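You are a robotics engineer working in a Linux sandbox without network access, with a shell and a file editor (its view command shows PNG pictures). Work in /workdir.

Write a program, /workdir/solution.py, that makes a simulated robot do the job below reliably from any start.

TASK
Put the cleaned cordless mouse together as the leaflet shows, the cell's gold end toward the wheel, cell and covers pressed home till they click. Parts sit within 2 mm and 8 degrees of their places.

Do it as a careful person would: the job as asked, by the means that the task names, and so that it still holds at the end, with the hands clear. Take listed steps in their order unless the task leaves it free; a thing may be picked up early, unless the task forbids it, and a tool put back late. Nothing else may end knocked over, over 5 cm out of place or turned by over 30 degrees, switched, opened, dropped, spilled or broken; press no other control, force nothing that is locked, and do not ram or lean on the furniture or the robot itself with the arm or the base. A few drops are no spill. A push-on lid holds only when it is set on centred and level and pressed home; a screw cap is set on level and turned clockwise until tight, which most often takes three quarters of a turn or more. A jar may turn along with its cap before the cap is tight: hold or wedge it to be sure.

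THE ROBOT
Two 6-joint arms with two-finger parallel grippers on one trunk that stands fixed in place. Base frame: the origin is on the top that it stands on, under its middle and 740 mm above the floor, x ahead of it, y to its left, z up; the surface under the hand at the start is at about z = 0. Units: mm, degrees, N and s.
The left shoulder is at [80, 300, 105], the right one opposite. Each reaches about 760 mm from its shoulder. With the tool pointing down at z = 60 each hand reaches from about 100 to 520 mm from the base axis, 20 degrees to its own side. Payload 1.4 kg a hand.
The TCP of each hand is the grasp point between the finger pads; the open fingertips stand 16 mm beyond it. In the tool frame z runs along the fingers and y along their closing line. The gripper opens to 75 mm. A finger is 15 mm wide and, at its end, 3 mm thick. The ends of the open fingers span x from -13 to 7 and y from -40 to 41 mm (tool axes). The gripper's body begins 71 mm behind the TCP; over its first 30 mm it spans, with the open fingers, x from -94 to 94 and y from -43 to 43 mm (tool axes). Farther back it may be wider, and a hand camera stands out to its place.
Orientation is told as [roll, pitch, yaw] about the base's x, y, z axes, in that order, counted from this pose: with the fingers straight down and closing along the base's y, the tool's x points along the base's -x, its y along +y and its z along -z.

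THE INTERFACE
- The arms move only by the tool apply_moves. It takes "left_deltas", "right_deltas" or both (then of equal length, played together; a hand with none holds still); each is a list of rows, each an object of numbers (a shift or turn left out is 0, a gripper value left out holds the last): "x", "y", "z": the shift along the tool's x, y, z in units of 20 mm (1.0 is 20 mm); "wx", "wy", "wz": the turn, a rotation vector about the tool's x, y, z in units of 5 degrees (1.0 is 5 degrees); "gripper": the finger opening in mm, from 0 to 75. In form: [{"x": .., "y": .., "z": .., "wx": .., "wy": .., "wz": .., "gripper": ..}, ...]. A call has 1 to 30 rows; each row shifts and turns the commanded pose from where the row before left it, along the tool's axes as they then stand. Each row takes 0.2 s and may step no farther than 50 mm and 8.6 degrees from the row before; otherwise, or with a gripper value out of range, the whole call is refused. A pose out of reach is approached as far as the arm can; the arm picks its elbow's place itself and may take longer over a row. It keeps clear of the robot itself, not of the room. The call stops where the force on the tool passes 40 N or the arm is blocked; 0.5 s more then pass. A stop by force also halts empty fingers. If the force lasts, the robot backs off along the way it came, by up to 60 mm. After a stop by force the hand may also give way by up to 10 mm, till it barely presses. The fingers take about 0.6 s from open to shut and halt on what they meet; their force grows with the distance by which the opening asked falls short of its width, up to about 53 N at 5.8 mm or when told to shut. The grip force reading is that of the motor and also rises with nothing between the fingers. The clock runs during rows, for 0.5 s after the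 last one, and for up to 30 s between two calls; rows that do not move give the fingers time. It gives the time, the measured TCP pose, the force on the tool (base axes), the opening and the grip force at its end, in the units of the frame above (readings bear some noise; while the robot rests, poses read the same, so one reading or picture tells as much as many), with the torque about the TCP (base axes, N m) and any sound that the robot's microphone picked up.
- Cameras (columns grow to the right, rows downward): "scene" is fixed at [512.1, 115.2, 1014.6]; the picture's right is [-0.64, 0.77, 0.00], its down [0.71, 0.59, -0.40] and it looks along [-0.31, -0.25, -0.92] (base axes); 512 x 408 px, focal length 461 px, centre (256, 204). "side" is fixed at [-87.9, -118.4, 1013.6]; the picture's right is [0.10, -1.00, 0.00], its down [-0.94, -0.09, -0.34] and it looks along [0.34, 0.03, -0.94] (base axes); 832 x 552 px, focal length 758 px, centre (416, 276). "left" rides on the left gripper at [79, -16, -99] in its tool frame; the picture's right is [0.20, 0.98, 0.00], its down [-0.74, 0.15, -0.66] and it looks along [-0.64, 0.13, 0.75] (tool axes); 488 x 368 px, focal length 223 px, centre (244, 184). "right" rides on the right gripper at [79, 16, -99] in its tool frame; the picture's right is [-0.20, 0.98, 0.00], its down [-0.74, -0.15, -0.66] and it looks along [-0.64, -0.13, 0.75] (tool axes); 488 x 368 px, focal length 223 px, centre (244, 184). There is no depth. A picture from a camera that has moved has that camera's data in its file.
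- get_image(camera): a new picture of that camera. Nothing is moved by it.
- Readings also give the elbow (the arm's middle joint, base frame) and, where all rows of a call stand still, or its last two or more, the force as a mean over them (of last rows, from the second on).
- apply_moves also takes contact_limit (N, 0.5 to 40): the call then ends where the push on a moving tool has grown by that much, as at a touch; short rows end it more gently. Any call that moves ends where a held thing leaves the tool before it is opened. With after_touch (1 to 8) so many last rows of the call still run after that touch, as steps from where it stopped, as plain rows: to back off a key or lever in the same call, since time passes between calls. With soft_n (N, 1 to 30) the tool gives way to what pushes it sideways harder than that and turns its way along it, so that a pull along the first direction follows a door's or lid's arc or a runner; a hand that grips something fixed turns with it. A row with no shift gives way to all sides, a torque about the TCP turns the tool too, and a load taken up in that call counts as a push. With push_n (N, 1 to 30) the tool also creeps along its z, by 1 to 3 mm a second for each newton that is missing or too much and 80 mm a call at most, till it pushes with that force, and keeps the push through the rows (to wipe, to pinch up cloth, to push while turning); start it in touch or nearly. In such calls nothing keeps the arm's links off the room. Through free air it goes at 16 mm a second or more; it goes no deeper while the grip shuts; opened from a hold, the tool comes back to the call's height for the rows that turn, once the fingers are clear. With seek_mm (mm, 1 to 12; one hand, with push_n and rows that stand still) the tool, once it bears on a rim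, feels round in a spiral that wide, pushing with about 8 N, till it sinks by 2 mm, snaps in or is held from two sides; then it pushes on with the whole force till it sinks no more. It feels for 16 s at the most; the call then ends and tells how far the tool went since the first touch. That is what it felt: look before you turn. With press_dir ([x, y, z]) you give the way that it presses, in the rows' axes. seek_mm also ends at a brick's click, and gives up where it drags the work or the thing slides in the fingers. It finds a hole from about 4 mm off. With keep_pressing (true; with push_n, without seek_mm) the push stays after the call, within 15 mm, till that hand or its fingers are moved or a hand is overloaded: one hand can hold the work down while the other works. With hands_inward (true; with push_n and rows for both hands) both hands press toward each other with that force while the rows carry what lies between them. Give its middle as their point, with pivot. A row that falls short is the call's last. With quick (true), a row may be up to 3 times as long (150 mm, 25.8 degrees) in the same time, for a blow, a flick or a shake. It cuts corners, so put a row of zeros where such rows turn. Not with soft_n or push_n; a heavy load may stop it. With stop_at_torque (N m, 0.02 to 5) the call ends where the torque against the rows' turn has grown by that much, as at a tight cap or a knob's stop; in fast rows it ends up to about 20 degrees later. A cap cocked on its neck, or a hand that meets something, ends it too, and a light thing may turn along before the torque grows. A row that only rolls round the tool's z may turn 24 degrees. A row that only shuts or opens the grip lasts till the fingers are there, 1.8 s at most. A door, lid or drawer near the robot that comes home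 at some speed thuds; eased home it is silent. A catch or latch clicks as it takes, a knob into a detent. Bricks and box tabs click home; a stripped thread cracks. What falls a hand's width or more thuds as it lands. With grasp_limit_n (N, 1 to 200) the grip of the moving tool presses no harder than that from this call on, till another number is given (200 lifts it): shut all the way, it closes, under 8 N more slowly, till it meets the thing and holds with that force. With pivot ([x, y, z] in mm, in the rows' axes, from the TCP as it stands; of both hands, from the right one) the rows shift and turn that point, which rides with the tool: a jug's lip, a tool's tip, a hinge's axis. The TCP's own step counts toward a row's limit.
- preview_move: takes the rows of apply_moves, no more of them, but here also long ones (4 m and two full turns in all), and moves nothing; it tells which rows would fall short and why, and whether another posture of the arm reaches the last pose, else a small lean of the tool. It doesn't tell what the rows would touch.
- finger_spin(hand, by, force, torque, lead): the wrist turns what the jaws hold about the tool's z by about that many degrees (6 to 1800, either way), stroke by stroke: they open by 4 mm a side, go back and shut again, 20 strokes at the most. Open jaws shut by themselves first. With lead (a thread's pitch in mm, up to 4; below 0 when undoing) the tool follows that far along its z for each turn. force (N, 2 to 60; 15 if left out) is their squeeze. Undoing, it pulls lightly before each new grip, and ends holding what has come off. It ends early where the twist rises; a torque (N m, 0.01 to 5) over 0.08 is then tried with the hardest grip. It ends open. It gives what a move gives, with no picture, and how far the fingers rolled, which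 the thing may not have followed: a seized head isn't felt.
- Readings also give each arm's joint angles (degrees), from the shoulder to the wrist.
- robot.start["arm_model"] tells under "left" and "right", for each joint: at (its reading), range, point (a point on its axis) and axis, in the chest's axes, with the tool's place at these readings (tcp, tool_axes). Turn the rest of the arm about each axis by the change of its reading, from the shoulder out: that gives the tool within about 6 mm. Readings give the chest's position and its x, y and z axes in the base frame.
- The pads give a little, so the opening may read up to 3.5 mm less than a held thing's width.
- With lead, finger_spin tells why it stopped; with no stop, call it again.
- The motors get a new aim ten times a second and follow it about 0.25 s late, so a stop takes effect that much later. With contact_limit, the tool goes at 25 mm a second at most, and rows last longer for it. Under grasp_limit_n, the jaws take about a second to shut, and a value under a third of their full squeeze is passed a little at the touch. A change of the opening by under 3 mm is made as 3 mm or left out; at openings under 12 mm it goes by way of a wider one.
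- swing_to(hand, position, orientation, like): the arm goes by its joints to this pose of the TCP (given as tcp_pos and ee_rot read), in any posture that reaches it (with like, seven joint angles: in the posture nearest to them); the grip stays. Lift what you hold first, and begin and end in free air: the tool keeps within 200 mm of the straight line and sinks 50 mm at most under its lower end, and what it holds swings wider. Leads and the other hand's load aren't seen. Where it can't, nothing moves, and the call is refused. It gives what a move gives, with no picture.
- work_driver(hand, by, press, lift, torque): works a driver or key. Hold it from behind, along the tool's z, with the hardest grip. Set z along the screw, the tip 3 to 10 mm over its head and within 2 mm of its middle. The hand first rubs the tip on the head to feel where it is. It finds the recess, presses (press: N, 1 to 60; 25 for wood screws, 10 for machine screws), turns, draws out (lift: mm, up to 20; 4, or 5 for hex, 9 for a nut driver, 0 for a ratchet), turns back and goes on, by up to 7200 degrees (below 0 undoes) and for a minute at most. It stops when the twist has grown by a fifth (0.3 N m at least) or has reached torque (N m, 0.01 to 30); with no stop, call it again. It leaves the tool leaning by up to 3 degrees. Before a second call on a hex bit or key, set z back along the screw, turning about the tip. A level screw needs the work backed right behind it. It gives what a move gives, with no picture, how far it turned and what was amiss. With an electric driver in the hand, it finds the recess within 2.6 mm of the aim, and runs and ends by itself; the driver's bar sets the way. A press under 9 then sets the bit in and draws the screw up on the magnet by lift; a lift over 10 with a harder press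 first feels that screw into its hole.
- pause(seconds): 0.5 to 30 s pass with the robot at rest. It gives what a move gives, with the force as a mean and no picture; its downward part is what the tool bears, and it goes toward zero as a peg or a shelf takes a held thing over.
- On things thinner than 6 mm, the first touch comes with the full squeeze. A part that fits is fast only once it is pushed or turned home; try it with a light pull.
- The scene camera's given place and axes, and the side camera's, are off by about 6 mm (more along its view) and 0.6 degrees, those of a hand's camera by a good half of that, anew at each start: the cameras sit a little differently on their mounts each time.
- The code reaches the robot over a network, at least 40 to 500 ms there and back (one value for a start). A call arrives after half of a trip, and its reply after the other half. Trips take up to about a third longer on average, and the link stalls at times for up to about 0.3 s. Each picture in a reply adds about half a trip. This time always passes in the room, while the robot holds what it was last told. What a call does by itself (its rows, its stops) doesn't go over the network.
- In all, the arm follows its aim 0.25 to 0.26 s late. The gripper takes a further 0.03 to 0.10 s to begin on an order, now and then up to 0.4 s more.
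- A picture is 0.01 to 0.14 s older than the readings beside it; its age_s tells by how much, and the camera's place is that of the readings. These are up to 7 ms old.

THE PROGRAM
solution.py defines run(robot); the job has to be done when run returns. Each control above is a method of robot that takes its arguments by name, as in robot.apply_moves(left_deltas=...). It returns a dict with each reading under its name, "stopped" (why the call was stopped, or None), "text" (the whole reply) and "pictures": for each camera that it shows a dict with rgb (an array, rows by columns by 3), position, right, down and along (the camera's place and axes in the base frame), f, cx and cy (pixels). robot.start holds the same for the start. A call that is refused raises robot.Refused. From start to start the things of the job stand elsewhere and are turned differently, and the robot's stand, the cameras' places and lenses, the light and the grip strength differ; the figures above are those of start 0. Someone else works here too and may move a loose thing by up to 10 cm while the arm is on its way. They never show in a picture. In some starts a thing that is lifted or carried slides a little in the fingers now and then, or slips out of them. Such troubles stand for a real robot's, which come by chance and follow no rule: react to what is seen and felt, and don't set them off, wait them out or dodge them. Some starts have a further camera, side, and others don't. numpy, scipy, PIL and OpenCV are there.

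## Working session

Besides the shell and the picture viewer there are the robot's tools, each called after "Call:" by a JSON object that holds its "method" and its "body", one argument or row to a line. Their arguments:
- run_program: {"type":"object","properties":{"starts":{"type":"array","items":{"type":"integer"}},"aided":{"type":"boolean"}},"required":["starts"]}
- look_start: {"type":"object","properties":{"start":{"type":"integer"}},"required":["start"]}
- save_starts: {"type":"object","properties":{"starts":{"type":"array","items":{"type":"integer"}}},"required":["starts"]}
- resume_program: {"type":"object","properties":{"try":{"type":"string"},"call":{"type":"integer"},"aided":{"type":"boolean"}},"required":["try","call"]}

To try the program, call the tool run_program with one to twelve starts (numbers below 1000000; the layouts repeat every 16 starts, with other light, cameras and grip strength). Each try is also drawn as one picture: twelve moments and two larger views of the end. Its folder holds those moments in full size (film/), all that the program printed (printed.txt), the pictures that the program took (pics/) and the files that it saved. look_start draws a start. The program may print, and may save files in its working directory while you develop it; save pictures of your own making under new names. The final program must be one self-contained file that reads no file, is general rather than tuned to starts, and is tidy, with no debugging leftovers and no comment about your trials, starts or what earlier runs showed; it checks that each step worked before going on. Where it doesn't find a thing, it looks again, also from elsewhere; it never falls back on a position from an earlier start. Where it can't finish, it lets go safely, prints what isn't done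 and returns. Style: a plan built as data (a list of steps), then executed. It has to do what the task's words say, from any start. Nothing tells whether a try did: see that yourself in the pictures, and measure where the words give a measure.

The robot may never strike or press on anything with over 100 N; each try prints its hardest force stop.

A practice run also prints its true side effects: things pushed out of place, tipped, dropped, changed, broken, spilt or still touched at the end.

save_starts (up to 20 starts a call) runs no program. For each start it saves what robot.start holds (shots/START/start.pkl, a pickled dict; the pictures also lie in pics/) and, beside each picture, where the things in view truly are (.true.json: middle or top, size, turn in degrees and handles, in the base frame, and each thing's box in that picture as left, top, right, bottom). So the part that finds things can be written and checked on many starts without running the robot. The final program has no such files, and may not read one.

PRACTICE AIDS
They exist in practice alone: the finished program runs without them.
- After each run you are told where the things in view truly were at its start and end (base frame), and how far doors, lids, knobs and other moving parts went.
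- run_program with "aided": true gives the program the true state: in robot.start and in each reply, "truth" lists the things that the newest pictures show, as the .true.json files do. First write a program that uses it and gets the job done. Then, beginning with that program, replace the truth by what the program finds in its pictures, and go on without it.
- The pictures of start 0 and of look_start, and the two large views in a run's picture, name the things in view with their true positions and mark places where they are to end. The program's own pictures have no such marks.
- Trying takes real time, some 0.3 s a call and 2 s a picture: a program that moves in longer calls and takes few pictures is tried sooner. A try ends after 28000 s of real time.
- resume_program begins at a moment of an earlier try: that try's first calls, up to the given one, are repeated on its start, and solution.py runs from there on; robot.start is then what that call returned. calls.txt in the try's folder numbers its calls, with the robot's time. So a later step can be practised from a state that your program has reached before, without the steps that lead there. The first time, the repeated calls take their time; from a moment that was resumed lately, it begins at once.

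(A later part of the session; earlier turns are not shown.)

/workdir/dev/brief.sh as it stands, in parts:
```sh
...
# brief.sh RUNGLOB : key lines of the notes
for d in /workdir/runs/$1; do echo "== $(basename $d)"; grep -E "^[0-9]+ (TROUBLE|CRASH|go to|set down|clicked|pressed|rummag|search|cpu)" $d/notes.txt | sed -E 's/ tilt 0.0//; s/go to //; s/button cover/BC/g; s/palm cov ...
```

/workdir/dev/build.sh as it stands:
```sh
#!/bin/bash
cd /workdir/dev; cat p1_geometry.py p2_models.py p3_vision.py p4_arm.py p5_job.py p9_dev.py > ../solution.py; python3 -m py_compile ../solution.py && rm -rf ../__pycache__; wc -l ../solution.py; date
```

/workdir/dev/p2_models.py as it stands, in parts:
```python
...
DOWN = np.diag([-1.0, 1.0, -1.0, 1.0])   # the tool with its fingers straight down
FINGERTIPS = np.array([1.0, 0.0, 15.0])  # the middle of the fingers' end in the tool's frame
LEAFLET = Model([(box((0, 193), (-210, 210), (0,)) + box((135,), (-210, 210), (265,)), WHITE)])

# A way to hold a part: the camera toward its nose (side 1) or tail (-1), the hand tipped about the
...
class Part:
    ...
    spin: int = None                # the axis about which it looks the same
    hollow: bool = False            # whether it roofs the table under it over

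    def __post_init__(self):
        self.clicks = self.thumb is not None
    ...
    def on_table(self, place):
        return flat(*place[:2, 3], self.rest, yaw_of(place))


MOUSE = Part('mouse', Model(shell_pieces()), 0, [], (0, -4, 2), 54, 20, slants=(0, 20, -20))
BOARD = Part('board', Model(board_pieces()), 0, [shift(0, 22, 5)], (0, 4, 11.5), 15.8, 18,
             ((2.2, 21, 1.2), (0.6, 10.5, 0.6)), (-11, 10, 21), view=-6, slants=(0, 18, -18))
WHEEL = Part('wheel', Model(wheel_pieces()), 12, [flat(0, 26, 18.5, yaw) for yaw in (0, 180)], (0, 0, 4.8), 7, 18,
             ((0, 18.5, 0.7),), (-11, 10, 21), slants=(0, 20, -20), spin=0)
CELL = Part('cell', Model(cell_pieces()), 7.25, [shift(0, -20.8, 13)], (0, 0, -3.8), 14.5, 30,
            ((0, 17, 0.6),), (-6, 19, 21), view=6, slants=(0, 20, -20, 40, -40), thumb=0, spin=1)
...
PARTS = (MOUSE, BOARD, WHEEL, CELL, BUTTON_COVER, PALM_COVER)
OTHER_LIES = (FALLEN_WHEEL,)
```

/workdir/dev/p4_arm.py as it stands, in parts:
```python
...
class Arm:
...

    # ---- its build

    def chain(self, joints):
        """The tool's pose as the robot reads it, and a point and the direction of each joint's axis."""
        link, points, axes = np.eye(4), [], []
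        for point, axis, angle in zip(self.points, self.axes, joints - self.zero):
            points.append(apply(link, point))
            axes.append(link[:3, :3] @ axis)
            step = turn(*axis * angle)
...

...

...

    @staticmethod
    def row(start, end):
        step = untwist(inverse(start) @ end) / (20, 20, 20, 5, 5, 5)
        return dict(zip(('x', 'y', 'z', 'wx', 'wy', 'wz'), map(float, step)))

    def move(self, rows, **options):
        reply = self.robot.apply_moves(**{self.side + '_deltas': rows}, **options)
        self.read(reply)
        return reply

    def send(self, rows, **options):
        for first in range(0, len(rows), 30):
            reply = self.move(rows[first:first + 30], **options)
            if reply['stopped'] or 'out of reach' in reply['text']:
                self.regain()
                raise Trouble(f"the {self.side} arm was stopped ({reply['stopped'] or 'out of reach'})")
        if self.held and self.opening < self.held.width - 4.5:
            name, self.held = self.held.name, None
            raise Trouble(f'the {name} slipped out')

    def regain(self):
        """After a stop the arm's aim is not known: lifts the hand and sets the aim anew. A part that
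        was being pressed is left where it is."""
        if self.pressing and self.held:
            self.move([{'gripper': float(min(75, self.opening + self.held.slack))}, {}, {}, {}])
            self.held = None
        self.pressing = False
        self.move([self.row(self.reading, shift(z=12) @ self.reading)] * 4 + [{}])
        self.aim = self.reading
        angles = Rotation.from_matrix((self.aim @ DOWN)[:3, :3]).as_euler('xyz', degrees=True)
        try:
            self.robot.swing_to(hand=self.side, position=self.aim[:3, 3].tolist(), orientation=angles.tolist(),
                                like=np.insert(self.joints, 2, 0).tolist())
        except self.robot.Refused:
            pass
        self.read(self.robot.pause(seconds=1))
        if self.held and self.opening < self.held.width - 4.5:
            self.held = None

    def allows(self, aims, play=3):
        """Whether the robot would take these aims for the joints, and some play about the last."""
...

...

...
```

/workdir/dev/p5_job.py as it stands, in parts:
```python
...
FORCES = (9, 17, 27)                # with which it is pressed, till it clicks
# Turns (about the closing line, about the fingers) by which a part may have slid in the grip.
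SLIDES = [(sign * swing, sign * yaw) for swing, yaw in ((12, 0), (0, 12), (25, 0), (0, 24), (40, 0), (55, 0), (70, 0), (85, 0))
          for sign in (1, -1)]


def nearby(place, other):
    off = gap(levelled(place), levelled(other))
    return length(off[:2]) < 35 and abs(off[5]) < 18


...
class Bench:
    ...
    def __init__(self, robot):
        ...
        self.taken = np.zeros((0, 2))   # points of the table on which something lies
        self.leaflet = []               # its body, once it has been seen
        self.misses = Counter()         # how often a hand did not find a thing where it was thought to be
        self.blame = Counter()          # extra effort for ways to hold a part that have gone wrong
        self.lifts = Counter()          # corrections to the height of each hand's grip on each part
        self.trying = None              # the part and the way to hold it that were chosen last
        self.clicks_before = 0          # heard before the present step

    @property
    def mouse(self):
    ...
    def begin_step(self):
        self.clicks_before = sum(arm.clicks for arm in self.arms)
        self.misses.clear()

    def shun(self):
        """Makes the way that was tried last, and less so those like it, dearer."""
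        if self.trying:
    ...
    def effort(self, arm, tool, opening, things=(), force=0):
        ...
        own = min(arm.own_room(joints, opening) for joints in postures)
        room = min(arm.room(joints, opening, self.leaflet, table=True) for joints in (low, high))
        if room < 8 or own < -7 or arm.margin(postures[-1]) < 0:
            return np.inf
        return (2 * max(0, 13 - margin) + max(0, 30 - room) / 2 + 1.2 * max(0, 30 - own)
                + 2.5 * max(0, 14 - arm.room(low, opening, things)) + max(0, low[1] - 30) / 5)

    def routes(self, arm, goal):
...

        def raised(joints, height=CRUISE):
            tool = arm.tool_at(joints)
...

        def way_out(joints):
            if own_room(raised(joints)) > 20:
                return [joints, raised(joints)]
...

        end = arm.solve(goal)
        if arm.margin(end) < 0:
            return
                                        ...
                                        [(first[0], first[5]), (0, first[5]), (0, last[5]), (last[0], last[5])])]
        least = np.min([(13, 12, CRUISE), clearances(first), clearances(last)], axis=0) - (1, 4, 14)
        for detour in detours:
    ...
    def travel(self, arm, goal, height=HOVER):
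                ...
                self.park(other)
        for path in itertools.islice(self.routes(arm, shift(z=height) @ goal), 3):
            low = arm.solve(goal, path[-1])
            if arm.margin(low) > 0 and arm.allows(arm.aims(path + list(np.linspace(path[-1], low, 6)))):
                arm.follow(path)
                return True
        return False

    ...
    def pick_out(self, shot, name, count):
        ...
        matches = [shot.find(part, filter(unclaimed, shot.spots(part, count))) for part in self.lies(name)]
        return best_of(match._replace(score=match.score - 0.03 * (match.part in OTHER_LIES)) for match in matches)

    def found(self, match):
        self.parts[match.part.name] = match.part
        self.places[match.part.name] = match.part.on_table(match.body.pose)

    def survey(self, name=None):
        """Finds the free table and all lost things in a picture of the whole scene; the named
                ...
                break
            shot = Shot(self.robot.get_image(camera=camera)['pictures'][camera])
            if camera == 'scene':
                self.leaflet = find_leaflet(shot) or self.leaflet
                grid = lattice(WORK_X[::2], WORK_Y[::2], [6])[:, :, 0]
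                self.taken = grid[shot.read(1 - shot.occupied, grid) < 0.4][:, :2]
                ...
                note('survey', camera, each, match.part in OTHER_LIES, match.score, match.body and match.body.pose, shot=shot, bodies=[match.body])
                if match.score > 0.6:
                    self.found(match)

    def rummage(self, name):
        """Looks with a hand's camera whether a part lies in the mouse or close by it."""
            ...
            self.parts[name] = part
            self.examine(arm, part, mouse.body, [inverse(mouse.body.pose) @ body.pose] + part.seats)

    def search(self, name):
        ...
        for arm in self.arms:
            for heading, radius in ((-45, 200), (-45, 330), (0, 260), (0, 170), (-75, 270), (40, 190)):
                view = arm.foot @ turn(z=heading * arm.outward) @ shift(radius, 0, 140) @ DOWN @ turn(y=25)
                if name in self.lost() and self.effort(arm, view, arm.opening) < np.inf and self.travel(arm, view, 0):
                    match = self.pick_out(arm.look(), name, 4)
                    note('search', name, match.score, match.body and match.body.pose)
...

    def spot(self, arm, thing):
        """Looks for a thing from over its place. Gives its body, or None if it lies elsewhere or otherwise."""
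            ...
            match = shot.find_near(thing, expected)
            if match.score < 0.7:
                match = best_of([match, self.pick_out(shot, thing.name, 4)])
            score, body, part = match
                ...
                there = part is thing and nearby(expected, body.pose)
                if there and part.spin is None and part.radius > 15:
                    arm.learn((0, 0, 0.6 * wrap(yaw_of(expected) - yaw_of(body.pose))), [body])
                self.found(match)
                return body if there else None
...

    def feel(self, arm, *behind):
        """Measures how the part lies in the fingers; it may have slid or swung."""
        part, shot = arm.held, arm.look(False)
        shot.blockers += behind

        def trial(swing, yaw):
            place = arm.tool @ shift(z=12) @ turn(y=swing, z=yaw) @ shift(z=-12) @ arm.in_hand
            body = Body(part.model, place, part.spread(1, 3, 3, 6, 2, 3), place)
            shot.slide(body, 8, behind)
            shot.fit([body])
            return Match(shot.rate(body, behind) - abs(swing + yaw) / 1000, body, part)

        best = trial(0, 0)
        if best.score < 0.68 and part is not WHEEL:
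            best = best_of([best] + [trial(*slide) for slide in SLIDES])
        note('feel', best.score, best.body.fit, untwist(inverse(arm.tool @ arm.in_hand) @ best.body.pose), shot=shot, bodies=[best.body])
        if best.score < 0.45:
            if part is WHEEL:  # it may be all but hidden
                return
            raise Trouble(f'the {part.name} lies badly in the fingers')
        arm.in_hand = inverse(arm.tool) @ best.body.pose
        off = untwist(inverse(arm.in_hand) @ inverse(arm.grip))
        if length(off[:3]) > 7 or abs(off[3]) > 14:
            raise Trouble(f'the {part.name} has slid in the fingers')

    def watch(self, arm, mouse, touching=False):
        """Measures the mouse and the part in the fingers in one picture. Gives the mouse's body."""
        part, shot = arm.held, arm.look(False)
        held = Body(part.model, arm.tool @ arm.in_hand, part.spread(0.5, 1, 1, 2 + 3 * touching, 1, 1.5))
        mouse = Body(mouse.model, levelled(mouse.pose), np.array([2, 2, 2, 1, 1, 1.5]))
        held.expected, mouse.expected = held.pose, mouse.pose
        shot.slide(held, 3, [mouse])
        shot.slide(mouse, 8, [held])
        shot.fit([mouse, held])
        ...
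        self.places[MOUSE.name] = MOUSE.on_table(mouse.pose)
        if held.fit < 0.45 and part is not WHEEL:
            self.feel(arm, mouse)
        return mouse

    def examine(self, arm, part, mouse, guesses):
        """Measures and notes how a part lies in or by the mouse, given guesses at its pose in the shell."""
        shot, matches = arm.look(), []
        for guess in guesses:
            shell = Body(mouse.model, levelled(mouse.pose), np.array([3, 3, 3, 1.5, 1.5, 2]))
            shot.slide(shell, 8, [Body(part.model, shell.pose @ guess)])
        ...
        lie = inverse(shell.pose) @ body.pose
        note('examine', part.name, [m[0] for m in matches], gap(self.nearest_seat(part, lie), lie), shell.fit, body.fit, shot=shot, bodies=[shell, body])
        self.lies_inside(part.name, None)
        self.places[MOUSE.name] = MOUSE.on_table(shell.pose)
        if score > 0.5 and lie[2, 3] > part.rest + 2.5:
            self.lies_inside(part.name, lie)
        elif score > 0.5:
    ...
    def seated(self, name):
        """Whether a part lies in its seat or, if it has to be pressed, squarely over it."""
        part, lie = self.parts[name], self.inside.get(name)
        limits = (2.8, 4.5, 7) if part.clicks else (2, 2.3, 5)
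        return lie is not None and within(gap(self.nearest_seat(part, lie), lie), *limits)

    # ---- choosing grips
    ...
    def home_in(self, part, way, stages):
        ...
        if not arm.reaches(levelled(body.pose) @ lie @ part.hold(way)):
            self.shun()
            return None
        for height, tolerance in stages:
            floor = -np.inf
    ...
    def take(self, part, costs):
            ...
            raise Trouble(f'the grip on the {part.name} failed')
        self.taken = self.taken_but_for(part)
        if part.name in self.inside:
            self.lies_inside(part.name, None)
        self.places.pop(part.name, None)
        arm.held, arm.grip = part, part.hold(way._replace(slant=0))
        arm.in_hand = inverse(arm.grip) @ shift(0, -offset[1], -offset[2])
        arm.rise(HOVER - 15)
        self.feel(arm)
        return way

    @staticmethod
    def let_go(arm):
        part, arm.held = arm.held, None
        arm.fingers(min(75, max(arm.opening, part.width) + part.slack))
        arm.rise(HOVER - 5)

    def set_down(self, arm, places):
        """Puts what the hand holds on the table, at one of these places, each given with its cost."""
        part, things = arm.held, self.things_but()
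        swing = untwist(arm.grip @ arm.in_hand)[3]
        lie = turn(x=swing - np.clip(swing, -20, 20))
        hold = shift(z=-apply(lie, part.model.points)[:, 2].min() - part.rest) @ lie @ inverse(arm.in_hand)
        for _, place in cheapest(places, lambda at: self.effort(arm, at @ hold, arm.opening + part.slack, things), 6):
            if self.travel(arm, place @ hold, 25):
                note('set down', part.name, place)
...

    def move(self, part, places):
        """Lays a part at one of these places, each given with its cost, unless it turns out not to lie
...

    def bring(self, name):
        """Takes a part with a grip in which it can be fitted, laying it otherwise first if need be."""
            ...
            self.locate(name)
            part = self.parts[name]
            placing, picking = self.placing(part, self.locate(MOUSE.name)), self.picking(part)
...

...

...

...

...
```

View /workdir/w/a.png

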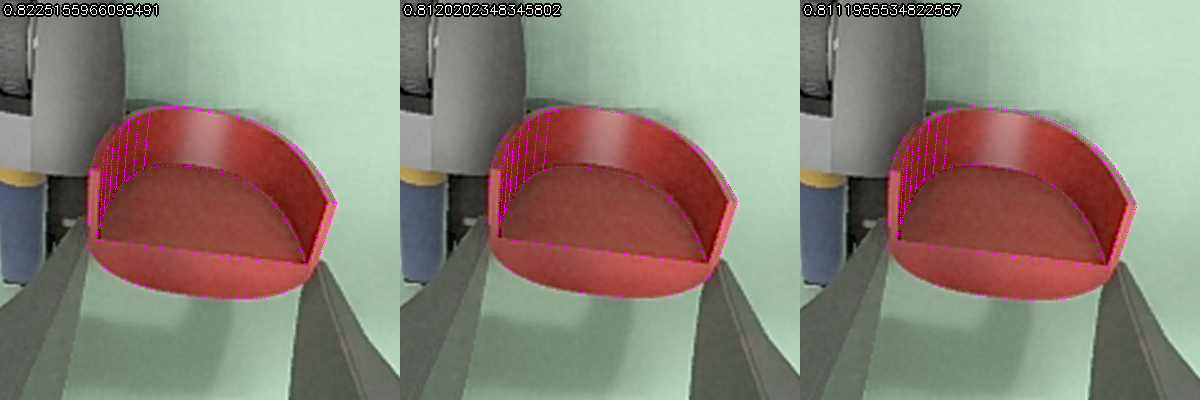

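```bash
cd /workdir/dev; cat > ed.py <<'EOF'
def sub(path, old, new, count=1):
    s = open(path).read()
    assert s.count(old) == count, (path, old, s.count(old))
    open(path, 'w').write(s.replace(old, new))
def between(path, start, end, new):
    s = open(path).read()
    assert s.count(start) == 1, (start, s.count(start))
    i = s.index(start); j = s.index(end, i + 1)
    open(path, 'w').write(s[:i] + new + s[j:])
G, M, V, A, J = 'p1_geometry.py', 'p2_models.py', 'p3_vision.py', 'p4_arm.py', 'p5_job.py'
EOF
python3 - <<'EOF'
from ed import *
sub(M, '''    hollow: bool = False            # whether it roofs the table under it over
''', '''    hollow: bool = False            # whether it roofs the table under it over
    upright: tuple = None           # if it lies on its back: the part as it should lie, and that one's pose
''')
sub(M, "((2.2, 21, 1.2), (0.6, 10.5, 0.6))", "((2.2, 21, 1.2), (0.2, 10.5, 0.6))")
sub(M, '''        return flat(*place[:2, 3], self.rest, yaw_of(place))

''', '''        return flat(*place[:2, 3], self.rest, yaw_of(place))

    def on_its_back(self, tilt, height):
        """This cover as it lies when it has been turned over."""
        lie = shift(z=height) @ turn(x=tilt) @ turn(y=180) @ shift(z=-15)
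        return replace(self, model=Model(moved(self.model.pieces, lie)), seats=[], hollow=False, slants=(0,),
                       grip=apply(lie, (0, self.grip[1], 12)), upright=(self, lie))

''')
sub(M, "OTHER_LIES = (FALLEN_WHEEL,)", "OTHER_LIES = (FALLEN_WHEEL, BUTTON_COVER.on_its_back(-10, 11), PALM_COVER.on_its_back(6, 11.5))")
sub(M, '''FINGERTIPS = np.array([1.0, 0.0, 15.0])  # the middle of the fingers' end in the tool's frame
''', '''FINGERTIPS = np.array([1.0, 0.0, 15.0])  # the middle of the fingers' end in the tool's frame
PADS = shift(z=12)                       # about where a part swings between them
''')

between(J, "# Turns (about the closing", "\n\ndef nearby", '''# Turns (about the closing line, about the fingers) by which a part may have slid in the grip.
SLIDES = [(swing, 0) for swing in range(-144, 145, 16)] + [(0, yaw) for yaw in (-24, -12, 12, 24)]
''')
sub(J, '''        self.leaflet = []               # its body, once it has been seen
''', '''        self.leaflet = []               # its body, once it has been seen
        self.surveyed = set()           # the things whose places are known from the scene camera alone
        self.errors = []                # of the scene camera, as the hands have found them
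        self.correction = np.zeros(2)   # that is made to what the scene camera shows
        self.wary = False               # whether something may have been turned over in the present step
''')
sub(J, '''        self.misses.clear()

''', '''        self.misses.clear()
        self.wary = False

''')
sub(J, '''        room = min(arm.room(joints, opening, self.leaflet, table=True) for joints in (low, high))
        if room < 8 or own < -7 or arm.margin(postures[-1]) < 0:
            return np.inf
        return (2 * max(0, 13 - margin) + max(0, 30 - room) / 2 + 1.2 * max(0, 30 - own)
''', '''        room = min(arm.room(joints, opening, self.leaflet, table=True) for joints in (low, high))
        if room < 2 or own < -7 or arm.margin(postures[-1]) < 0:
            return np.inf
        return (2 * max(0, 13 - margin) + max(0, 30 - room) / 2 + 12 * max(0, 9 - room) + 1.2 * max(0, 30 - own)
''')
sub(J, "def raised(joints, height=CRUISE):", "def raised(joints, height):")
between(J, "            if own_room(raised(joints)) > 20:", "\n        def leg", '''            if own_room(raised(joints, cruise)) > 20:
                return [joints, raised(joints, cruise)]
            low = raised(joints, CRUISE - 18)
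            steps = [shift(*apply(turn(z=angle), (45, 0, 0))) for angle in range(0, 360, 30)]
            aside = max([low] + [arm.solve(step @ arm.tool_at(low), low) for step in steps], key=own_room)
            return [joints, low, aside, raised(aside, cruise)]
''')
sub(J, '''        end = arm.solve(goal)
''', '''        end, cruise = arm.solve(goal), CRUISE + arm.overhang
''')
sub(J, "least = np.min([(13, 12, CRUISE),", "least = np.min([(13, 12, cruise),")
sub(J, '''        for path in itertools.islice(self.routes(arm, shift(z=height) @ goal), 3):
            low = arm.solve(goal, path[-1])
            if arm.margin(low) > 0 and arm.allows(arm.aims(path + list(np.linspace(path[-1], low, 6)))):
                arm.follow(path)
                return True
''', '''        for extra in sorted({arm.overhang, 0}, reverse=True):
            for path in itertools.islice(self.routes(arm, shift(z=height + extra) @ goal), 3):
                low = arm.solve(goal, path[-1])
                if arm.margin(low) > 0 and arm.allows(arm.aims(path + list(np.linspace(path[-1], low, 6)))):
                    arm.follow(path)
                    return True
''')
sub(A, '''    # ---- its build

''', '''    # ---- its build

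    @property
    def overhang(self):
        """How much higher the hand goes for a cover, which hangs far down if it swings in the fingers."""
        return 22 if self.held and self.held.hollow else 0

''')
sub(J, '''        return best_of(match._replace(score=match.score - 0.03 * (match.part in OTHER_LIES)) for match in matches)
''', '''        doubt = 0.01 if self.wary else 0.1
        return best_of(match._replace(score=match.score - doubt * (match.part in OTHER_LIES)) for match in matches)
''')
sub(J, '''        self.places[match.part.name] = match.part.on_table(match.body.pose)
''', '''        self.places[match.part.name] = match.part.on_table(match.body.pose)
        self.surveyed.discard(match.part.name)
''')
sub(J, '''            shot = Shot(self.robot.get_image(camera=camera)['pictures'][camera])
            if camera == 'scene':
''', '''            shot = Shot(self.robot.get_image(camera=camera)['pictures'][camera])
            if camera == 'scene':
                shot.camera = shift(*self.correction) @ shot.camera
''')
sub(J, '''                if match.score > 0.6:
                    self.found(match)
''', '''                if match.score > 0.6:
                    self.found(match)
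                    self.surveyed |= {each} if camera == 'scene' else set()
''')
between(J, "            for heading, radius in ((-45, 200)", "                    match = self.pick_out(arm.look()", '''            for heading, radius in ((-45, 190), (-85, 200), (-45, 320), (10, 190), (0, 320), (60, 190)):
                view = arm.foot @ turn(z=heading * arm.outward) @ shift(radius, 0, 80) @ DOWN
                if name in self.lost() and self.effort(arm, view, arm.opening) < np.inf and self.travel(arm, view):
''')
sub(J, '''    def spot(self, arm, thing):''', '''    def compare(self, arm, part, expected, body):
        """Corrects the hand's turn and the scene camera's place from a thing that both have seen."""
        off = gap(expected, levelled(body.pose))
        if length(off[:2]) > 28 or abs(off[5]) > 9:
            return
        if part.spin is None and part.radius > 15:
            arm.learn((0, 0, -0.6 * off[5]), [body])
        self.errors.append(self.correction + gap(expected, body.pose)[:2])
        change = np.sum(self.errors, axis=0) / (len(self.errors) + 0.3) - self.correction
        self.correction, self.taken = self.correction + change, self.taken + change
        self.places.update({name: shift(*change) @ self.places[name] for name in self.surveyed & set(self.places)})
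        self.leaflet = [Body(LEAFLET, shift(*change) @ stand.pose) for stand in self.leaflet]

    def spot(self, arm, thing):''')
sub(J, "            if match.score < 0.7:\n", "            if match.score < 0.7 or self.wary:\n")
sub(J, '''                if there and part.spin is None and part.radius > 15:
                    arm.learn((0, 0, 0.6 * wrap(yaw_of(expected) - yaw_of(body.pose))), [body])
''', '''                if there and thing.name in self.surveyed:
                    self.compare(arm, part, expected, body)
''')
between(J, "    def feel(self, arm, *behind):", "    def watch(", '''    def feel(self, arm, *behind):
        """Measures how the part lies in the fingers; it may have slid or swung. Gives whether it
        still lies much as it was taken."""
        part, shot = arm.held, arm.look(False)
        shot.blockers += behind

        def slid(swing, yaw, reach, spread):
            body = Body(part.model, arm.tool @ PADS @ turn(y=swing, z=yaw) @ inverse(PADS) @ arm.in_hand, spread)
            body.expected = body.pose
            return Match(shot.slide(body, reach, behind), body, part)

        def fitted(body, reaches):
            shot.fit([body], reaches)
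            moved_by = length(untwist(inverse(arm.tool @ arm.in_hand) @ body.pose))
            return Match(shot.rate(body, behind) - min(moved_by / 500, 0.05), body, part)

        best = fitted(slid(0, 0, 8, part.spread(1, 3, 3, 6, 2, 3)).body, (4, 3, 2, 1.5, 1.5))
        if best.score < 0.68 and part is not WHEEL:
            trials = [slid(*slide, 8 + part.radius / 2, part.spread(1, 9, 9, 12, 2, 4)) for slide in SLIDES]
            trials.sort(key=lambda trial: -trial.score)
            best = best_of([best] + [fitted(trial.body, (6, 4, 3, 2, 1.5, 1.5)) for trial in trials[:5]])
        note('feel', best.score, best.body.fit, untwist(inverse(arm.tool @ arm.in_hand) @ best.body.pose), shot=shot, bodies=[best.body])
        if best.score < 0.45:
            return part is WHEEL  # which may be all but hidden
        arm.in_hand = inverse(arm.tool) @ best.body.pose
        off = untwist(inverse(arm.in_hand) @ inverse(arm.grip))
        return length(off[:3]) < 7 + 3 * part.hollow and abs(off[3]) < 14

    def check_grip(self, arm, *behind):
        if not self.feel(arm, *behind):
            raise Trouble(f'the {arm.held.name} has slid in the fingers')

''')
sub(J, '''        if held.fit < 0.45 and part is not WHEEL:
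            self.feel(arm, mouse)
''', '''        if held.fit < 0.45 and part is not WHEEL:
            self.check_grip(arm, mouse)
''')
sub(J, '''        shot, matches = arm.look(), []
        for guess in guesses:
            shell = Body(mouse.model, levelled(mouse.pose), np''', '''        self.lies_inside(part.name, None)
        shot, matches = arm.look(), []
        for guess in guesses:
            shell = Body(self.mouse.model, levelled(mouse), np''')
sub(J, '''        self.lies_inside(part.name, None)
        self.places[MOUSE.name] = MOUSE.on_table(shell.pose)
''', '''        self.places[MOUSE.name] = MOUSE.on_table(shell.pose)
''')
sub(J, "self.examine(arm, part, mouse.body, [inv", "self.examine(arm, part, mouse.body.pose, [inv")
sub(J, "return self.examine(arm, part, mouse, [seat, lie])", "return self.examine(arm, part, mouse.pose, [seat, lie])")
sub(J, '''        part, lie = self.parts[name], self.inside.get(name)
        limits = (2.8, 4.5, 7) if part.clicks else (2, 2.3, 5)
        return lie is not None and within(gap(self.nearest_seat(part, lie), lie), *limits)
''', '''        part, lie = self.parts[name], self.inside.get(name)
        limits = (3.2, 6, 10) if part.clicks else (2, 2.3, 5)
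        return lie is not None and any(within(gap(seat, lie), *limits) for seat in part.seats)
''')
sub(J, "gap(self.nearest_seat(part, lie), lie), shell.fit", "[gap(seat, lie) for seat in part.seats], shell.fit")
sub(J, '''        self.taken = self.taken_but_for(part)
        if part.name in self.inside:
            self.lies_inside(part.name, None)
        self.places.pop(part.name, None)
        arm.held, arm.grip = part, part.hold(way._replace(slant=0))
        arm.in_hand = inverse(arm.grip) @ shift(0, -offset[1], -offset[2])
        arm.rise(HOVER - 15)
        self.feel(arm)
        return way
''', '''        self.taken = self.taken_but_for(part)
        self.places.pop(part.name, None)
        arm.held, arm.grip = part, part.hold(way._replace(slant=0))
        arm.in_hand = inverse(arm.grip) @ shift(0, -offset[1], -offset[2])
        if part.name in self.inside:
            self.draw_out(arm, place @ inverse(self.carrier(part)[1]))
        arm.rise(HOVER - 15)
        self.check_grip(arm)
        return way

    def draw_out(self, arm, mouse):
        """Lifts a part a little out of the mouse, which lies at that pose; puts it back if the mouse comes along."""
        name, lie, before = arm.held.name, self.inside[arm.held.name], arm.tool
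        self.lies_inside(name, None)
        arm.rise(15)
        shot = arm.look()
        stays, comes = (shot.slide(Body(self.mouse.model, at), 4) for at in (mouse, arm.tool @ inverse(before) @ mouse))
        note('draw out', stays, comes)
        if comes > stays:
            arm.lower(shift(z=-4) @ before)
            self.let_go(arm)
            self.lies_inside(name, lie)
            raise Trouble(f'the {name} sticks in the mouse')
''')
between(J, "    def set_down(self, arm, places):", "    def move(self, part, places):", '''    @staticmethod
    def landing(arm, most):
        """The tool's poses, in the frame of the held part as it is to lie, when that first touches the
        table and when it lies flat. If the hand would have to tip by more than the given angle for
        that, the part's lower end is drawn along the table till it has swung round in the fingers."""
        grip = inverse(arm.in_hand)
        rest = pitch_of(grip) - np.clip(pitch_of(grip), -most, most)
        end = grip @ PADS @ turn(y=-rest) @ inverse(PADS)
        points = arm.held.model.points
        heights = apply(end @ arm.in_hand, points)[:, 2]
        depth = points[:, 2].min() - heights.min() if rest else 0
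        side = np.sign(points[heights.argmin(), 1] - (grip @ PADS)[1, 3])
        return shift(0, 1.5 * side * depth, depth) @ end, end

    def hover(self, arm, places):
        """Takes the held part over the best of these places. Gives that, and the tool's poses for the landing."""
        things, opening = self.things_but(), arm.opening + arm.held.slack
        pitch, options = abs(pitch_of(inverse(arm.in_hand))), []
        for most in [40] + [angle for angle in (32, 22, 10) if angle < pitch]:
            holds, extra = self.landing(arm, most), 1.5 * max(0, pitch - most)
            options += [(cost + extra, (place, *(place @ hold for hold in holds))) for cost, place in places]

        def effort(option):
            first, last = option[1:]
            least = self.effort(arm, last, opening, things)
            return least if least == np.inf or np.allclose(first, last) else max(least, self.effort(arm, first, opening))

        for _, option in cheapest(options, effort, 6):
            if self.travel(arm, option[1], 25):
                return option
        raise Trouble(f'there is no place for the {arm.held.name}')

    def set_down(self, arm, places):
        """Puts what the hand holds on the table, at one of these places, each given with its cost."""
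        part = arm.held
        for _ in range(3):
            place, first, last = self.hover(arm, places)
            before = arm.in_hand
            self.feel(arm)
            if within(gap(before, arm.in_hand), 6, 6, 9):
                break
        note('set down', part.name, place, gap(last, first)[:3], pitch_of(last))
        if not np.allclose(first, last):
            self.wary = True
            arm.follow(arm.line(first, 3), touching=True)
        arm.lower(shift(z=-6) @ last, 3)
        self.places[part.name] = place
        self.surveyed.discard(part.name)
        self.taken = np.vstack([self.taken, apply(place, part.model.points)[:, :2]])
        self.let_go(arm)

''')
sub(J, '''    def bring(self, name):''', '''    def turn_over(self, part):
        """Rights a cover that lies on its back: the hand takes it leaning toward its open end, tips the
        other way and draws its round end along the table."""
        upright, lie = part.upright
        leans = {way: effort + 4 * (40 - abs(way.pitch)) for way, effort in self.picking(part).items()
                 if way.pitch * way.side * np.sign(part.grip[1]) < -15}
        places = self.room_for(part, range(0, 360, 30))
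        way = self.take(part, leans)
        if way:
            arm, self.parts[part.name] = way.arm, upright
            arm.held, arm.in_hand = upright, arm.in_hand @ lie
            self.set_down(arm, places)

    def bring(self, name):''')
sub(J, '''            part = self.parts[name]
            placing, picking''', '''            part = self.parts[name]
            if part.upright:
                self.turn_over(part)
                continue
            placing, picking''')
sub(J, '''                self.feel(arm, mouse)
                return mouse, part.seats[best]''', '''                self.check_grip(arm, mouse)
                return mouse, part.seats[best]''')
between(J, "        for force in (0, *FORCES) if part.clicks else (0,):", "    def put_in(", '''        if not self.clicked():
            mouse = self.watch(arm, mouse, touching=True)
            off = gap(seat, self.held_in(arm, mouse))
            note('down', off)
            if not (within(off, 3.2, 6, 8) if part.clicks else within(off, 2.5, 3.5, 6)):
                return mouse, False
        for force in FORCES[:2] if part.clicks else ():
            if not self.clicked():
                arm.lean(force)
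                note('leaned', force, self.clicked())
        return mouse, True

''')
sub(J, '''            mouse = self.watch(arm, mouse)
            self.feel(arm, mouse)
''', '''            mouse = self.watch(arm, mouse)
            self.check_grip(arm, mouse)
''')
sub(J, '''        if self.home_in(top, way, [(9, (0.9, 0.9, 2, 2, 2, 4))]) is None:
            return
''', '''        place = self.home_in(top, way, [(9, (0.9, 0.9, 2, 2, 2, 4))])
        if place is None:
            return
''')
sub(J, '''        note('pressed', self.clicked())
        arm.rise(HOVER - 15)
''', '''        note('pressed', self.clicked())
        arm.rise(HOVER - 15)
        if not self.clicked():
            self.vain_presses += 1
            self.examine(arm, part, place @ inverse(self.carrier(part)[1]), [self.inside[name], *part.seats])
''')
sub(J, '''            if not self.seated(name):
                self.put_in(name)
''', '''            if not self.seated(name) or self.vain_presses > 1:
                self.vain_presses = 0
                self.put_in(name)
''')
sub(J, '''        self.clicks_before = 0          # heard before the present step
''', '''        self.clicks_before = 0          # heard before the present step
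        self.vain_presses = 0           # on the present part since it was put in
''')
sub(J, "        self.wary = False\n\n", "        self.wary, self.vain_presses = False, 0\n\n")
sub(J, '''                self.shun()
                reason = str(trouble)
''', '''                self.shun()
                self.wary, reason = True, str(trouble)
''')
EOF
grep -n "nearest_seat" p5_job.py; sed -i 's/(TROUBLE|CRASH|go to|set down|clicked|pressed|rummag|search|cpu)/(TROUBLE|CRASH|go to|set down|leaned|pressed|rummag|search|draw|DEV|cpu)/; s/s\/TROUBLE\/!!\//s\/TROUBLE\/!!\/; s\/leaned \/\/; s\/ True\/+\/; s\/ False\/-\//' brief.sh; cat brief.sh
```

```text
408:    def nearest_seat(part, lie):
791:        self.lies_inside(name, self.nearest_seat(part, self.inside.get(name, np.eye(4))))
#!/bin/bash
# brief.sh RUNGLOB : key lines of the notes
for d in /workdir/runs/$1; do echo "== $(basename $d)"; grep -E "^[0-9]+ (TROUBLE|CRASH|go to|set down|leaned|pressed|rummag|search|draw|DEV|cpu)" $d/notes.txt | sed -E 's/ tilt 0.0//; s/go to //; s/button cover/BC/g; s/palm cover/PC/g; s/ right / R /; s/ left / L /; s/\.[0-9]+//g; s/TROUBLE/!!/; s/leaned //; s/ True/+/; s/ False/-/' | tr '\n' '|'; echo; done
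```

```bash
cd /workdir/dev; python3 - <<'EOF'
from ed import *
sub(J, '''    @staticmethod
    def nearest_seat(part, lie):
        return min(part.seats, key=lambda seat: length(gap(seat, lie)))

''', '')
sub(J, '''        self.lies_inside(name, self.nearest_seat(part, self.inside.get(name, np.eye(4))))
''', '''        lie = self.inside.get(name, np.eye(4))
        self.lies_inside(name, min(part.seats, key=lambda seat: length(gap(seat, lie))))
''')
sub(J, "yaw_of(here) + np.array([0, 40, -40, 80, -80])", "yaw_of(here) + np.arange(0, 360, 30)")
EOF
cat > build.sh <<'EOF'
#!/bin/bash
cd /workdir/dev; cat p1_geometry.py p2_models.py p3_vision.py p4_arm.py p5_job.py $1 p9_dev.py > ../solution.py; python3 -m py_compile ../solution.py && rm -rf ../__pycache__; wc -l ../solution.py; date
EOF
cat > x_resume120.py <<'EOF'
def run(robot):
    import pickle
    start, calls, notes = pickle.load(open('/workdir/runs/017_start120/log.pkl', 'rb'))
    robot.start = start
    B = Bench(robot)
    for name, kw, reply in calls[:257]:
        for arm in B.arms:
            for row in kw.get(arm.side + '_deltas', []) if name == 'apply_moves' else []:
                arm.aim = arm.aim @ twist(np.array([row.get(k, 0) for k in ('x', 'y', 'z', 'wx', 'wy', 'wz')]) * (20, 20, 20, 5, 5, 5))
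    arm = B.arms[0]; arm.skew = np.array([2.1, -1.4, -2.6]); B.arms[1].parked = True
    reply = robot.pause(seconds=0.5)
    for a in B.arms: a.read(reply); note('DEV aim', gap(a.aim, a.reading))
    for p in PARTS[1:5]: B.lies_inside(p.name, p.seats[0])
    B.places['mouse'] = flat(212.5, -48.8, 0, 89.6)
    arm.held = PALM_COVER; arm.grip = PALM_COVER.hold(Way(arm, 1, 0, 0)); arm.in_hand = inverse(arm.grip)
    mouse = B.spot(arm, B.mouse)
    note('DEV', B.feel(arm, mouse))
    B.leaflet = find_leaflet(Shot(start['pictures']['scene']))
    print(B.carry_out(Bench.fit, 'palm cover'))
    B.withdraw(None)
EOF
./build.sh x_resume120.py; export OMP_NUM_THREADS=1; python3 t_plan.py '[0,3,8]' 2>&1 | tail; sed -n 255,259p ../runs/017_start120/calls.txt | cut -c1-150
```

```text
1855 ../solution.py
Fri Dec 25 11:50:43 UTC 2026
0 mou:l-1/0/0=0 DOWN<170 120 135> (inf/6) boa:r-1/19/-18=36 DOWN<170 20 -90> (11/6) boa:l-1/10/0=11 TROUBLE the board has slid in the fingers DOWN<190 20 105> (9/6) boa:l+1/10/0=9 TROUBLE the board has slid in the fingers DOWN<190 20 105> (23/18) boa:l-1/0/0=23 TROUBLE the board has slid in the fingers FAILED 13s
3 mou:l-1/0/0=0 DOWN<270 0 -120> (5/0) boa:r-1/10/0=5 TROUBLE the board has slid in the fingers DOWN<230 -80 -120> (9/6) boa:r+1/10/0=9 TROUBLE the board has slid in the fingers DOWN<230 -80 -120> (23/15) boa:r-1/0/0=23 TROUBLE the board has slid in the fingers FAILED 9s
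8 mou:r+1/0/0=0 DOWN<210 -20 90> (45/0) boa:l+1/-10/0=45 TROUBLE the board has slid in the fingers DOWN<210 80 90> (5/0) boa:r-1/10/0=5 TROUBLE the board has slid in the fingers DOWN<210 80 90> (12/0) boa:l-1/10/0=12 TROUBLE the board has slid in the fingers FAILED 10s
255 505.2 s apply_moves
256 505.3 s get_image
257 514.1 s get_image
258 521.6 s preview_move
259 527.1 s apply_moves
```

```bash
cd /workdir/dev; sed -i 's/def feel(self,\*a): pass/def feel(self,*a): return True/' t_plan.py; export OMP_NUM_THREADS=1; python3 t_plan.py '[0,3,8]' 2>&1 | tail
```

```text
0 mou:l-1/0/0=0 DOWN<170 120 135> (inf/6) boa:r-1/19/-18=36 DOWN<170 20 -90> (11/6) boa:l-1/10/0=11 (31/0) whe:r-1/0/0=31 (39/0) cel:l-1/0/0=39 (60/0) but:r+1/0/0=60 (21/5) pal:r+1/-10/0=21 14s
3 mou:l-1/0/0=0 DOWN<270 0 -120> (5/0) boa:r-1/10/0=5 (3/0) whe:r+1/10/0=3 (44/0) cel:r+1/10/0=44 (0/0) but:r-1/0/0=0 (0/0) pal:r+1/0/0=0 11s
8 mou:r+1/0/0=0 DOWN<210 -20 90> (45/0) boa:l+1/-10/0=45 (7/0) whe:r+1/10/0=7 (20/6) cel:l+1/10/0=20 (38/2) but:l-1/10/0=58 (2/0) pal:r+1/0/0=2 12s
```

Call:
{"method": "resume_program", "body": {
  "try": "017_start120",
  "call": 257
}}

```text
start 120: the program ran to its end; ended at 667 s after 69 calls; force stops 0; side effects: none; picture: runs/018_start120/film.png
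truly, at the start (base frame, mm): mouse bottom shell middle [204.0, -49.0, 10.0], turned 173.0 degrees; mouse board middle [461.0, 182.0, 8.0], turned 124.0 degrees; mouse wheel middle [323.0, 61.0, 12.0], turned -102.0 degrees; penlight cell middle [374.0, 159.0, 7.0], turned 10.0 degrees; button cover middle [168.0, 212.0, 14.0], turned -113.0 degrees; palm cover middle [308.0, -151.0, 15.0], turned 135.0 degrees; cell rest middle [268.0, 230.0, 3.0], turned -90.0 degrees; wheel holder middle [318.0, 155.0, 5.0], turned -90.0 degrees; leaflet middle [599.0, 23.0, 133.0], turned -91.0 degrees; scorched cell middle [279.0, 635.0, 13.0], turned -90.0 degrees; spare cell rest middle [278.0, 635.0, 3.0], turned -90.0 degrees
truly, at the end (base frame, mm): mouse bottom shell middle [220.0, -57.0, 10.0], turned 95.0 degrees; mouse board middle [198.0, -59.0, 13.0], turned 95.0 degrees; mouse wheel middle [194.0, -59.0, 19.0], turned -86.0 degrees; penlight cell middle [240.0, -56.0, 13.0], turned 95.0 degrees; button cover middle [193.0, -59.0, 20.0], turned 95.0 degrees; palm cover middle [247.0, -55.0, 20.0], turned 94.0 degrees; scorched cell middle [279.0, 635.0, 13.0], turned -90.0 degrees; spare cell rest middle [278.0, 635.0, 3.0], turned -90.0 degrees; cell rest middle [268.0, 230.0, 3.0], turned -90.0 degrees; pack cover middle [278.0, 850.0, 20.0], turned -90.0 degrees; battery pack shell middle [278.0, 850.0, 16.0], turned -90.0 degrees
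None
```

```bash
cd /workdir/dev; grep -vE " (near|track) " ../runs/018_start120/notes.txt | cut -c1-160
```

```text
0 mount left 0.68 [-3.7 2.0 2.5]
0 mount right 0.69 [0.0 -0.3 1.9]
1 DEV aim [-4.4 14.3 11.2 2.4 1.6 -1.2]
1 DEV aim [1.5 -2.7 -2.2 -0.2 0.3 -0.2]
2 spot mouse False 0.69 0.64 <213.1 -52.0 4.0 yaw 90.3 tilt 0.3>
3 feel 0.79 0.90 [-1.4 33.4 -17.5 86.8 3.1 0.4]
3 DEV False
9 feel 0.57 0.60 [0.3 0.0 -0.0 0.0 -0.2 0.5]
9 set down palm cover <230.0 40.0 0.0 yaw 65.8 tilt 0.0> [44.3 -19.9 32.4] -40.00
14 bring palm cover 0.80 0.00
17 go to palm cover left 1 0 0 0.80
18 spot palm cover False 0.88 0.93 <232.9 39.3 0.4 yaw 67.2 tilt 0.3>
25 gripped 52.70 [2.6 -2.1 -2.6]
27 feel 0.76 0.71 [0.2 -0.4 2.3 0.0 -0.8 0.0]
30 spot mouse False 0.76 0.79 <217.5 -53.9 4.1 yaw 90.8 tilt 1.0>
31 feel 0.82 0.79 [-0.0 -0.2 0.5 -0.7 0.2 -0.0]
31 station 33 [5.2 -0.4 -34.3 0.4 0.1 0.2]
35 watch (0.80 0.76) [0.5 -0.8 -0.5 -0.2 -0.1 0.0] [0.1 0.1 -0.4 0.4 -0.3 0.1]
35 station 33 [1.0 -0.3 -0.4 -0.4 -0.8 0.1]
37 watch (0.69 0.62) [0.3 -0.8 -0.8 -0.3 -0.0 0.0] [-0.1 0.0 -0.1 0.2 0.0 -0.2]
37 station 9 [-2.6 1.3 -1.9 -0.1 -1.1 0.2]
45 watch (0.76 0.70) [-0.1 -0.5 1.0 0.4 0.4 0.2] [-0.0 0.1 0.1 0.0 0.1 0.0]
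45 station 9 [1.0 -0.8 1.6 -1.1 -1.9 -0.4]
50 watch (0.73 0.68) [0.0 -0.0 0.4 0.1 0.1 -0.1] [-0.2 0.2 0.2 0.1 0.2 -0.2]
50 station 9 [0.9 -0.2 0.2 -0.7 -1.8 -0.4]
52 watch (0.74 0.64) [0.3 0.1 -0.6 -0.1 -0.1 -0.0] [0.1 0.6 0.5 0.3 0.3 0.1]
52 station 9 [1.4 -0.3 -0.4 -0.4 -2.1 -0.5]
54 watch (0.74 0.66) [0.1 -0.0 -0.2 -0.2 -0.2 0.1] [-0.1 0.2 0.2 0.0 0.2 -0.1]
54 station 9 [0.6 -0.4 -0.4 -0.2 -2.0 -0.7]
57 watch (0.75 0.69) [-0.8 -1.5 -0.2 0.3 0.2 0.8] [-0.0 0.0 0.2 -0.4 0.2 0.0]
57 down [0.3 1.3 1.9 1.5 -0.2 -0.1]
60 leaned 9 False
63 leaned 17 True
66 examine palm cover (0.85 0.85) ([-0.1 0.3 0.2 -1.5 1.5 -0.1]) 0.86 0.82
69 cpu 45.50
```

```bash
cd /workdir/dev; python3 - <<'EOF'
from ed import *
between(A, "            if (abs(gap(self.tool, goal)) < tolerance).all():", "        return floor", '''            good = abs(gap(self.tool, goal)) < tolerance
            if good.all():
                break
            effect = self.jacobian(self.joints)[1] / np.array(tolerance)[:, None]
            wanted, subsets = effect @ (self.line(goal)[-1] - self.joints), SUBSETS[0 if good[:3].all() else 1:]
            steps = [np.linalg.lstsq(effect * subset, wanted, rcond=None)[0] * subset for subset in subsets]
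            misses = [((effect @ step - wanted) ** 2).sum() + ((effect * JERK * subset) ** 2).sum()
                      for step, subset in zip(steps, subsets)]
            step = steps[np.argmin(misses)]
            if not step.any():
                break
            self.follow([self.joints + step])
''')
EOF
cat > x_flip.py <<'EOF'
def flip(B, name):
    B.locate(name); part = B.parts[name]
    back = [p for p in OTHER_LIES if p.name == name][0]
    if part is back: return
    for _ in range(3):
        B.turn_over(replace(part, upright=(back, inverse(back.upright[1]))))
        if B.parts[name] is back: break
    note('DEV flipped', name)
def refit(B, name):
    if not B.wary: B.wary = True; B.places.pop(name, None)
    B.fit(name)
PLAN[1:] = [('', flip, 'button cover'), ('', refit, 'button cover'), ('', flip, 'palm cover'), ('', refit, 'palm cover')]
EOF
./build.sh x_flip.py
```

```text
1848 ../solution.py
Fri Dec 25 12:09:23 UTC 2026
```

Call:
{"method": "run_program", "body": {
  "starts": [2,3,4,17]
}}

```text
start 2: the program ran to its end; ended at 2102 s after 594 calls; force stops 0; side effects: none; picture: runs/019_start2/film.png
truly, at the start (base frame, mm): mouse bottom shell middle [354.0, -154.0, 10.0], turned -46.0 degrees; mouse board middle [162.0, 19.0, 8.0], turned -104.0 degrees; mouse wheel middle [189.0, 176.0, 12.0], turned 12.0 degrees; penlight cell middle [49.0, -79.0, 7.0], turned 7.0 degrees; button cover middle [314.0, -258.0, 14.0], turned -168.0 degrees; palm cover middle [171.0, -345.0, 15.0], turned -121.0 degrees; leaflet middle [567.0, -209.0, 133.0], turned -91.0 degrees; scorched cell middle [279.0, 485.0, 13.0], turned -90.0 degrees; spare cell rest middle [278.0, 485.0, 3.0], turned -90.0 degrees; cell rest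 middle [268.0, 80.0, 3.0], turned -90.0 degrees; wheel holder middle [318.0, 5.0, 5.0], turned -90.0 degrees; pack cover middle [278.0, 700.0, 20.0], turned -90.0 degrees; battery pack shell middle [278.0, 700.0, 16.0], turned -90.0 degrees; leaflet middle [587.0, 700.0, 133.0], turned -90.0 degrees
truly, at the end (base frame, mm): mouse bottom shell middle [226.0, -54.0, 10.0], turned -61.0 degrees; mouse board middle [162.0, 19.0, 8.0], turned -104.0 degrees; mouse wheel middle [189.0, 176.0, 12.0], turned 12.0 degrees; penlight cell middle [49.0, -79.0, 7.0], turned 7.0 degrees; button cover middle [249.0, -41.0, 20.0], turned -61.0 degrees; palm cover middle [229.0, 124.0, 11.0], turned 123.0 degrees; scorched cell middle [279.0, 485.0, 13.0], turned -90.0 degrees; spare cell rest middle [278.0, 485.0, 3.0], turned -90.0 degrees; pack cover middle [278.0, 700.0, 20.0], turned -90.0 degrees; battery pack shell middle [278.0, 700.0, 16.0], turned -90.0 degrees
Gave up: there is no grip in which the palm cover can be fitted. Not done:

start 3: the program ran to its end; ended at 446 s after 167 calls; force stops 0; side effects: none; picture: runs/019_start3/film.png
truly, at the start (base frame, mm): mouse bottom shell middle [278.0, 72.0, 10.0], turned -178.0 degrees; mouse board middle [208.0, -94.0, 8.0], turned 15.0 degrees; mouse wheel middle [166.0, 41.0, 12.0], turned 65.0 degrees; penlight cell middle [383.0, 21.0, 7.0], turned -104.0 degrees; button cover middle [357.0, -104.0, 14.0], turned -161.0 degrees; palm cover middle [285.0, -233.0, 15.0], turned 48.0 degrees; wheel holder middle [318.0, 205.0, 5.0], turned -90.0 degrees; cell rest middle [268.0, 280.0, 3.0], turned -90.0 degrees; leaflet middle [596.0, 17.0, 133.0], turned -96.0 degrees; scorched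 cell middle [279.0, 685.0, 13.0], turned -90.0 degrees; spare cell rest middle [278.0, 685.0, 3.0], turned -90.0 degrees
truly, at the end (base frame, mm): mouse bottom shell middle [271.0, 3.0, 10.0], turned -119.0 degrees; mouse board middle [208.0, -94.0, 8.0], turned 15.0 degrees; mouse wheel middle [166.0, 41.0, 12.0], turned 65.0 degrees; penlight cell middle [383.0, 21.0, 7.0], turned -104.0 degrees; button cover middle [337.0, 70.0, 9.0], turned -108.0 degrees; palm cover middle [285.0, -233.0, 15.0], turned 48.0 degrees; scorched cell middle [279.0, 685.0, 13.0], turned -90.0 degrees; spare cell rest middle [278.0, 685.0, 3.0], turned -90.0 degrees; cell rest middle [268.0, 280.0, 3.0], turned -90.0 degrees; wheel holder middle [318.0, 205.0, 5.0], turned -90.0 degrees; pack cover middle [278.0, 900.0, 20.0], turned -90.0 degrees; battery pack shell middle [278.0, 900.0, 16.0], turned -90.0 degrees
Gave up: no hand reaches the button cover. Not done: ; ;

start 4: the program ran to its end; ended at 189 s after 61 calls; force stops 0; side effects: none; picture: runs/019_start4/film.png
truly, at the start (base frame, mm): mouse bottom shell middle [232.0, -50.0, 10.0], turned 178.0 degrees; mouse board middle [167.0, 295.0, 8.0], turned 85.0 degrees; mouse wheel middle [191.0, 83.0, 12.0], turned 69.0 degrees; penlight cell middle [321.0, 42.0, 7.0], turned -95.0 degrees; button cover middle [332.0, -63.0, 14.0], turned 149.0 degrees; palm cover middle [280.0, -232.0, 15.0], turned -111.0 degrees; wheel holder middle [318.0, 205.0, 5.0], turned -90.0 degrees; cell rest middle [268.0, 280.0, 3.0], turned -90.0 degrees; leaflet middle [550.0, -4.0, 133.0], turned -98.0 degrees; scorched cell middle [279.0, 685.0, 13.0], turned -90.0 degrees; spare cell rest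 middle [278.0, 685.0, 3.0], turned -90.0 degrees
truly, at the end (base frame, mm): mouse bottom shell middle [232.0, -50.0, 10.0], turned 178.0 degrees; mouse board middle [167.0, 295.0, 8.0], turned 85.0 degrees; mouse wheel middle [191.0, 83.0, 12.0], turned 69.0 degrees; penlight cell middle [322.0, 42.0, 7.0], turned -94.0 degrees; button cover middle [364.0, 22.0, 11.0], turned -67.0 degrees; palm cover middle [280.0, -232.0, 15.0], turned -111.0 degrees; scorched cell middle [279.0, 685.0, 13.0], turned -90.0 degrees; spare cell rest middle [278.0, 685.0, 3.0], turned -90.0 degrees; cell rest middle [268.0, 280.0, 3.0], turned -90.0 degrees; wheel holder middle [318.0, 205.0, 5.0], turned -90.0 degrees; pack cover middle [278.0, 900.0, 20.0], turned -90.0 degrees; battery pack shell middle [278.0, 900.0, 16.0], turned -90.0 degrees
Gave up: no hand reaches the button cover. Not done: ; ;

start 17: the program ran to its end; ended at 1542 s after 717 calls; force stops 0; side effects: none; picture: runs/019_start17/film.png
truly, at the start (base frame, mm): mouse bottom shell middle [414.0, 114.0, 10.0], turned 15.0 degrees; mouse board middle [235.0, 119.0, 8.0], turned -179.0 degrees; mouse wheel middle [265.0, -25.0, 12.0], turned 175.0 degrees; penlight cell middle [231.0, 351.0, 7.0], turned -73.0 degrees; button cover middle [376.0, -58.0, 14.0], turned 5.0 degrees; palm cover middle [173.0, -168.0, 15.0], turned -126.0 degrees; wheel holder middle [318.0, 205.0, 5.0], turned -90.0 degrees; cell rest middle [268.0, 280.0, 3.0], turned -90.0 degrees; leaflet middle [606.0, 52.0, 133.0], turned -94.0 degrees; scorched cell middle [279.0, 685.0, 13.0], turned -90.0 degrees; spare cell rest middle [278.0, 685.0, 3.0], turned -90.0 degrees
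truly, at the end (base frame, mm): mouse bottom shell middle [314.0, 44.0, 10.0], turned -122.0 degrees; mouse board middle [239.0, 119.0, 8.0], turned -178.0 degrees; mouse wheel middle [264.0, -28.0, 12.0], turned 174.0 degrees; penlight cell middle [231.0, 351.0, 7.0], turned -73.0 degrees; button cover middle [337.0, 29.0, 20.0], turned -122.0 degrees; palm cover middle [133.0, -12.0, 11.0], turned -32.0 degrees; scorched cell middle [279.0, 685.0, 13.0], turned -90.0 degrees; spare cell rest middle [278.0, 685.0, 3.0], turned -90.0 degrees; cell rest middle [268.0, 280.0, 3.0], turned -90.0 degrees; wheel holder middle [318.0, 205.0, 5.0], turned -90.0 degrees; pack cover middle [278.0, 900.0, 20.0], turned -90.0 degrees; battery pack shell middle [278.0, 900.0, 16.0], turned -90.0 degrees
Gave up: the fingers do not get to the palm cover. Not done:
```

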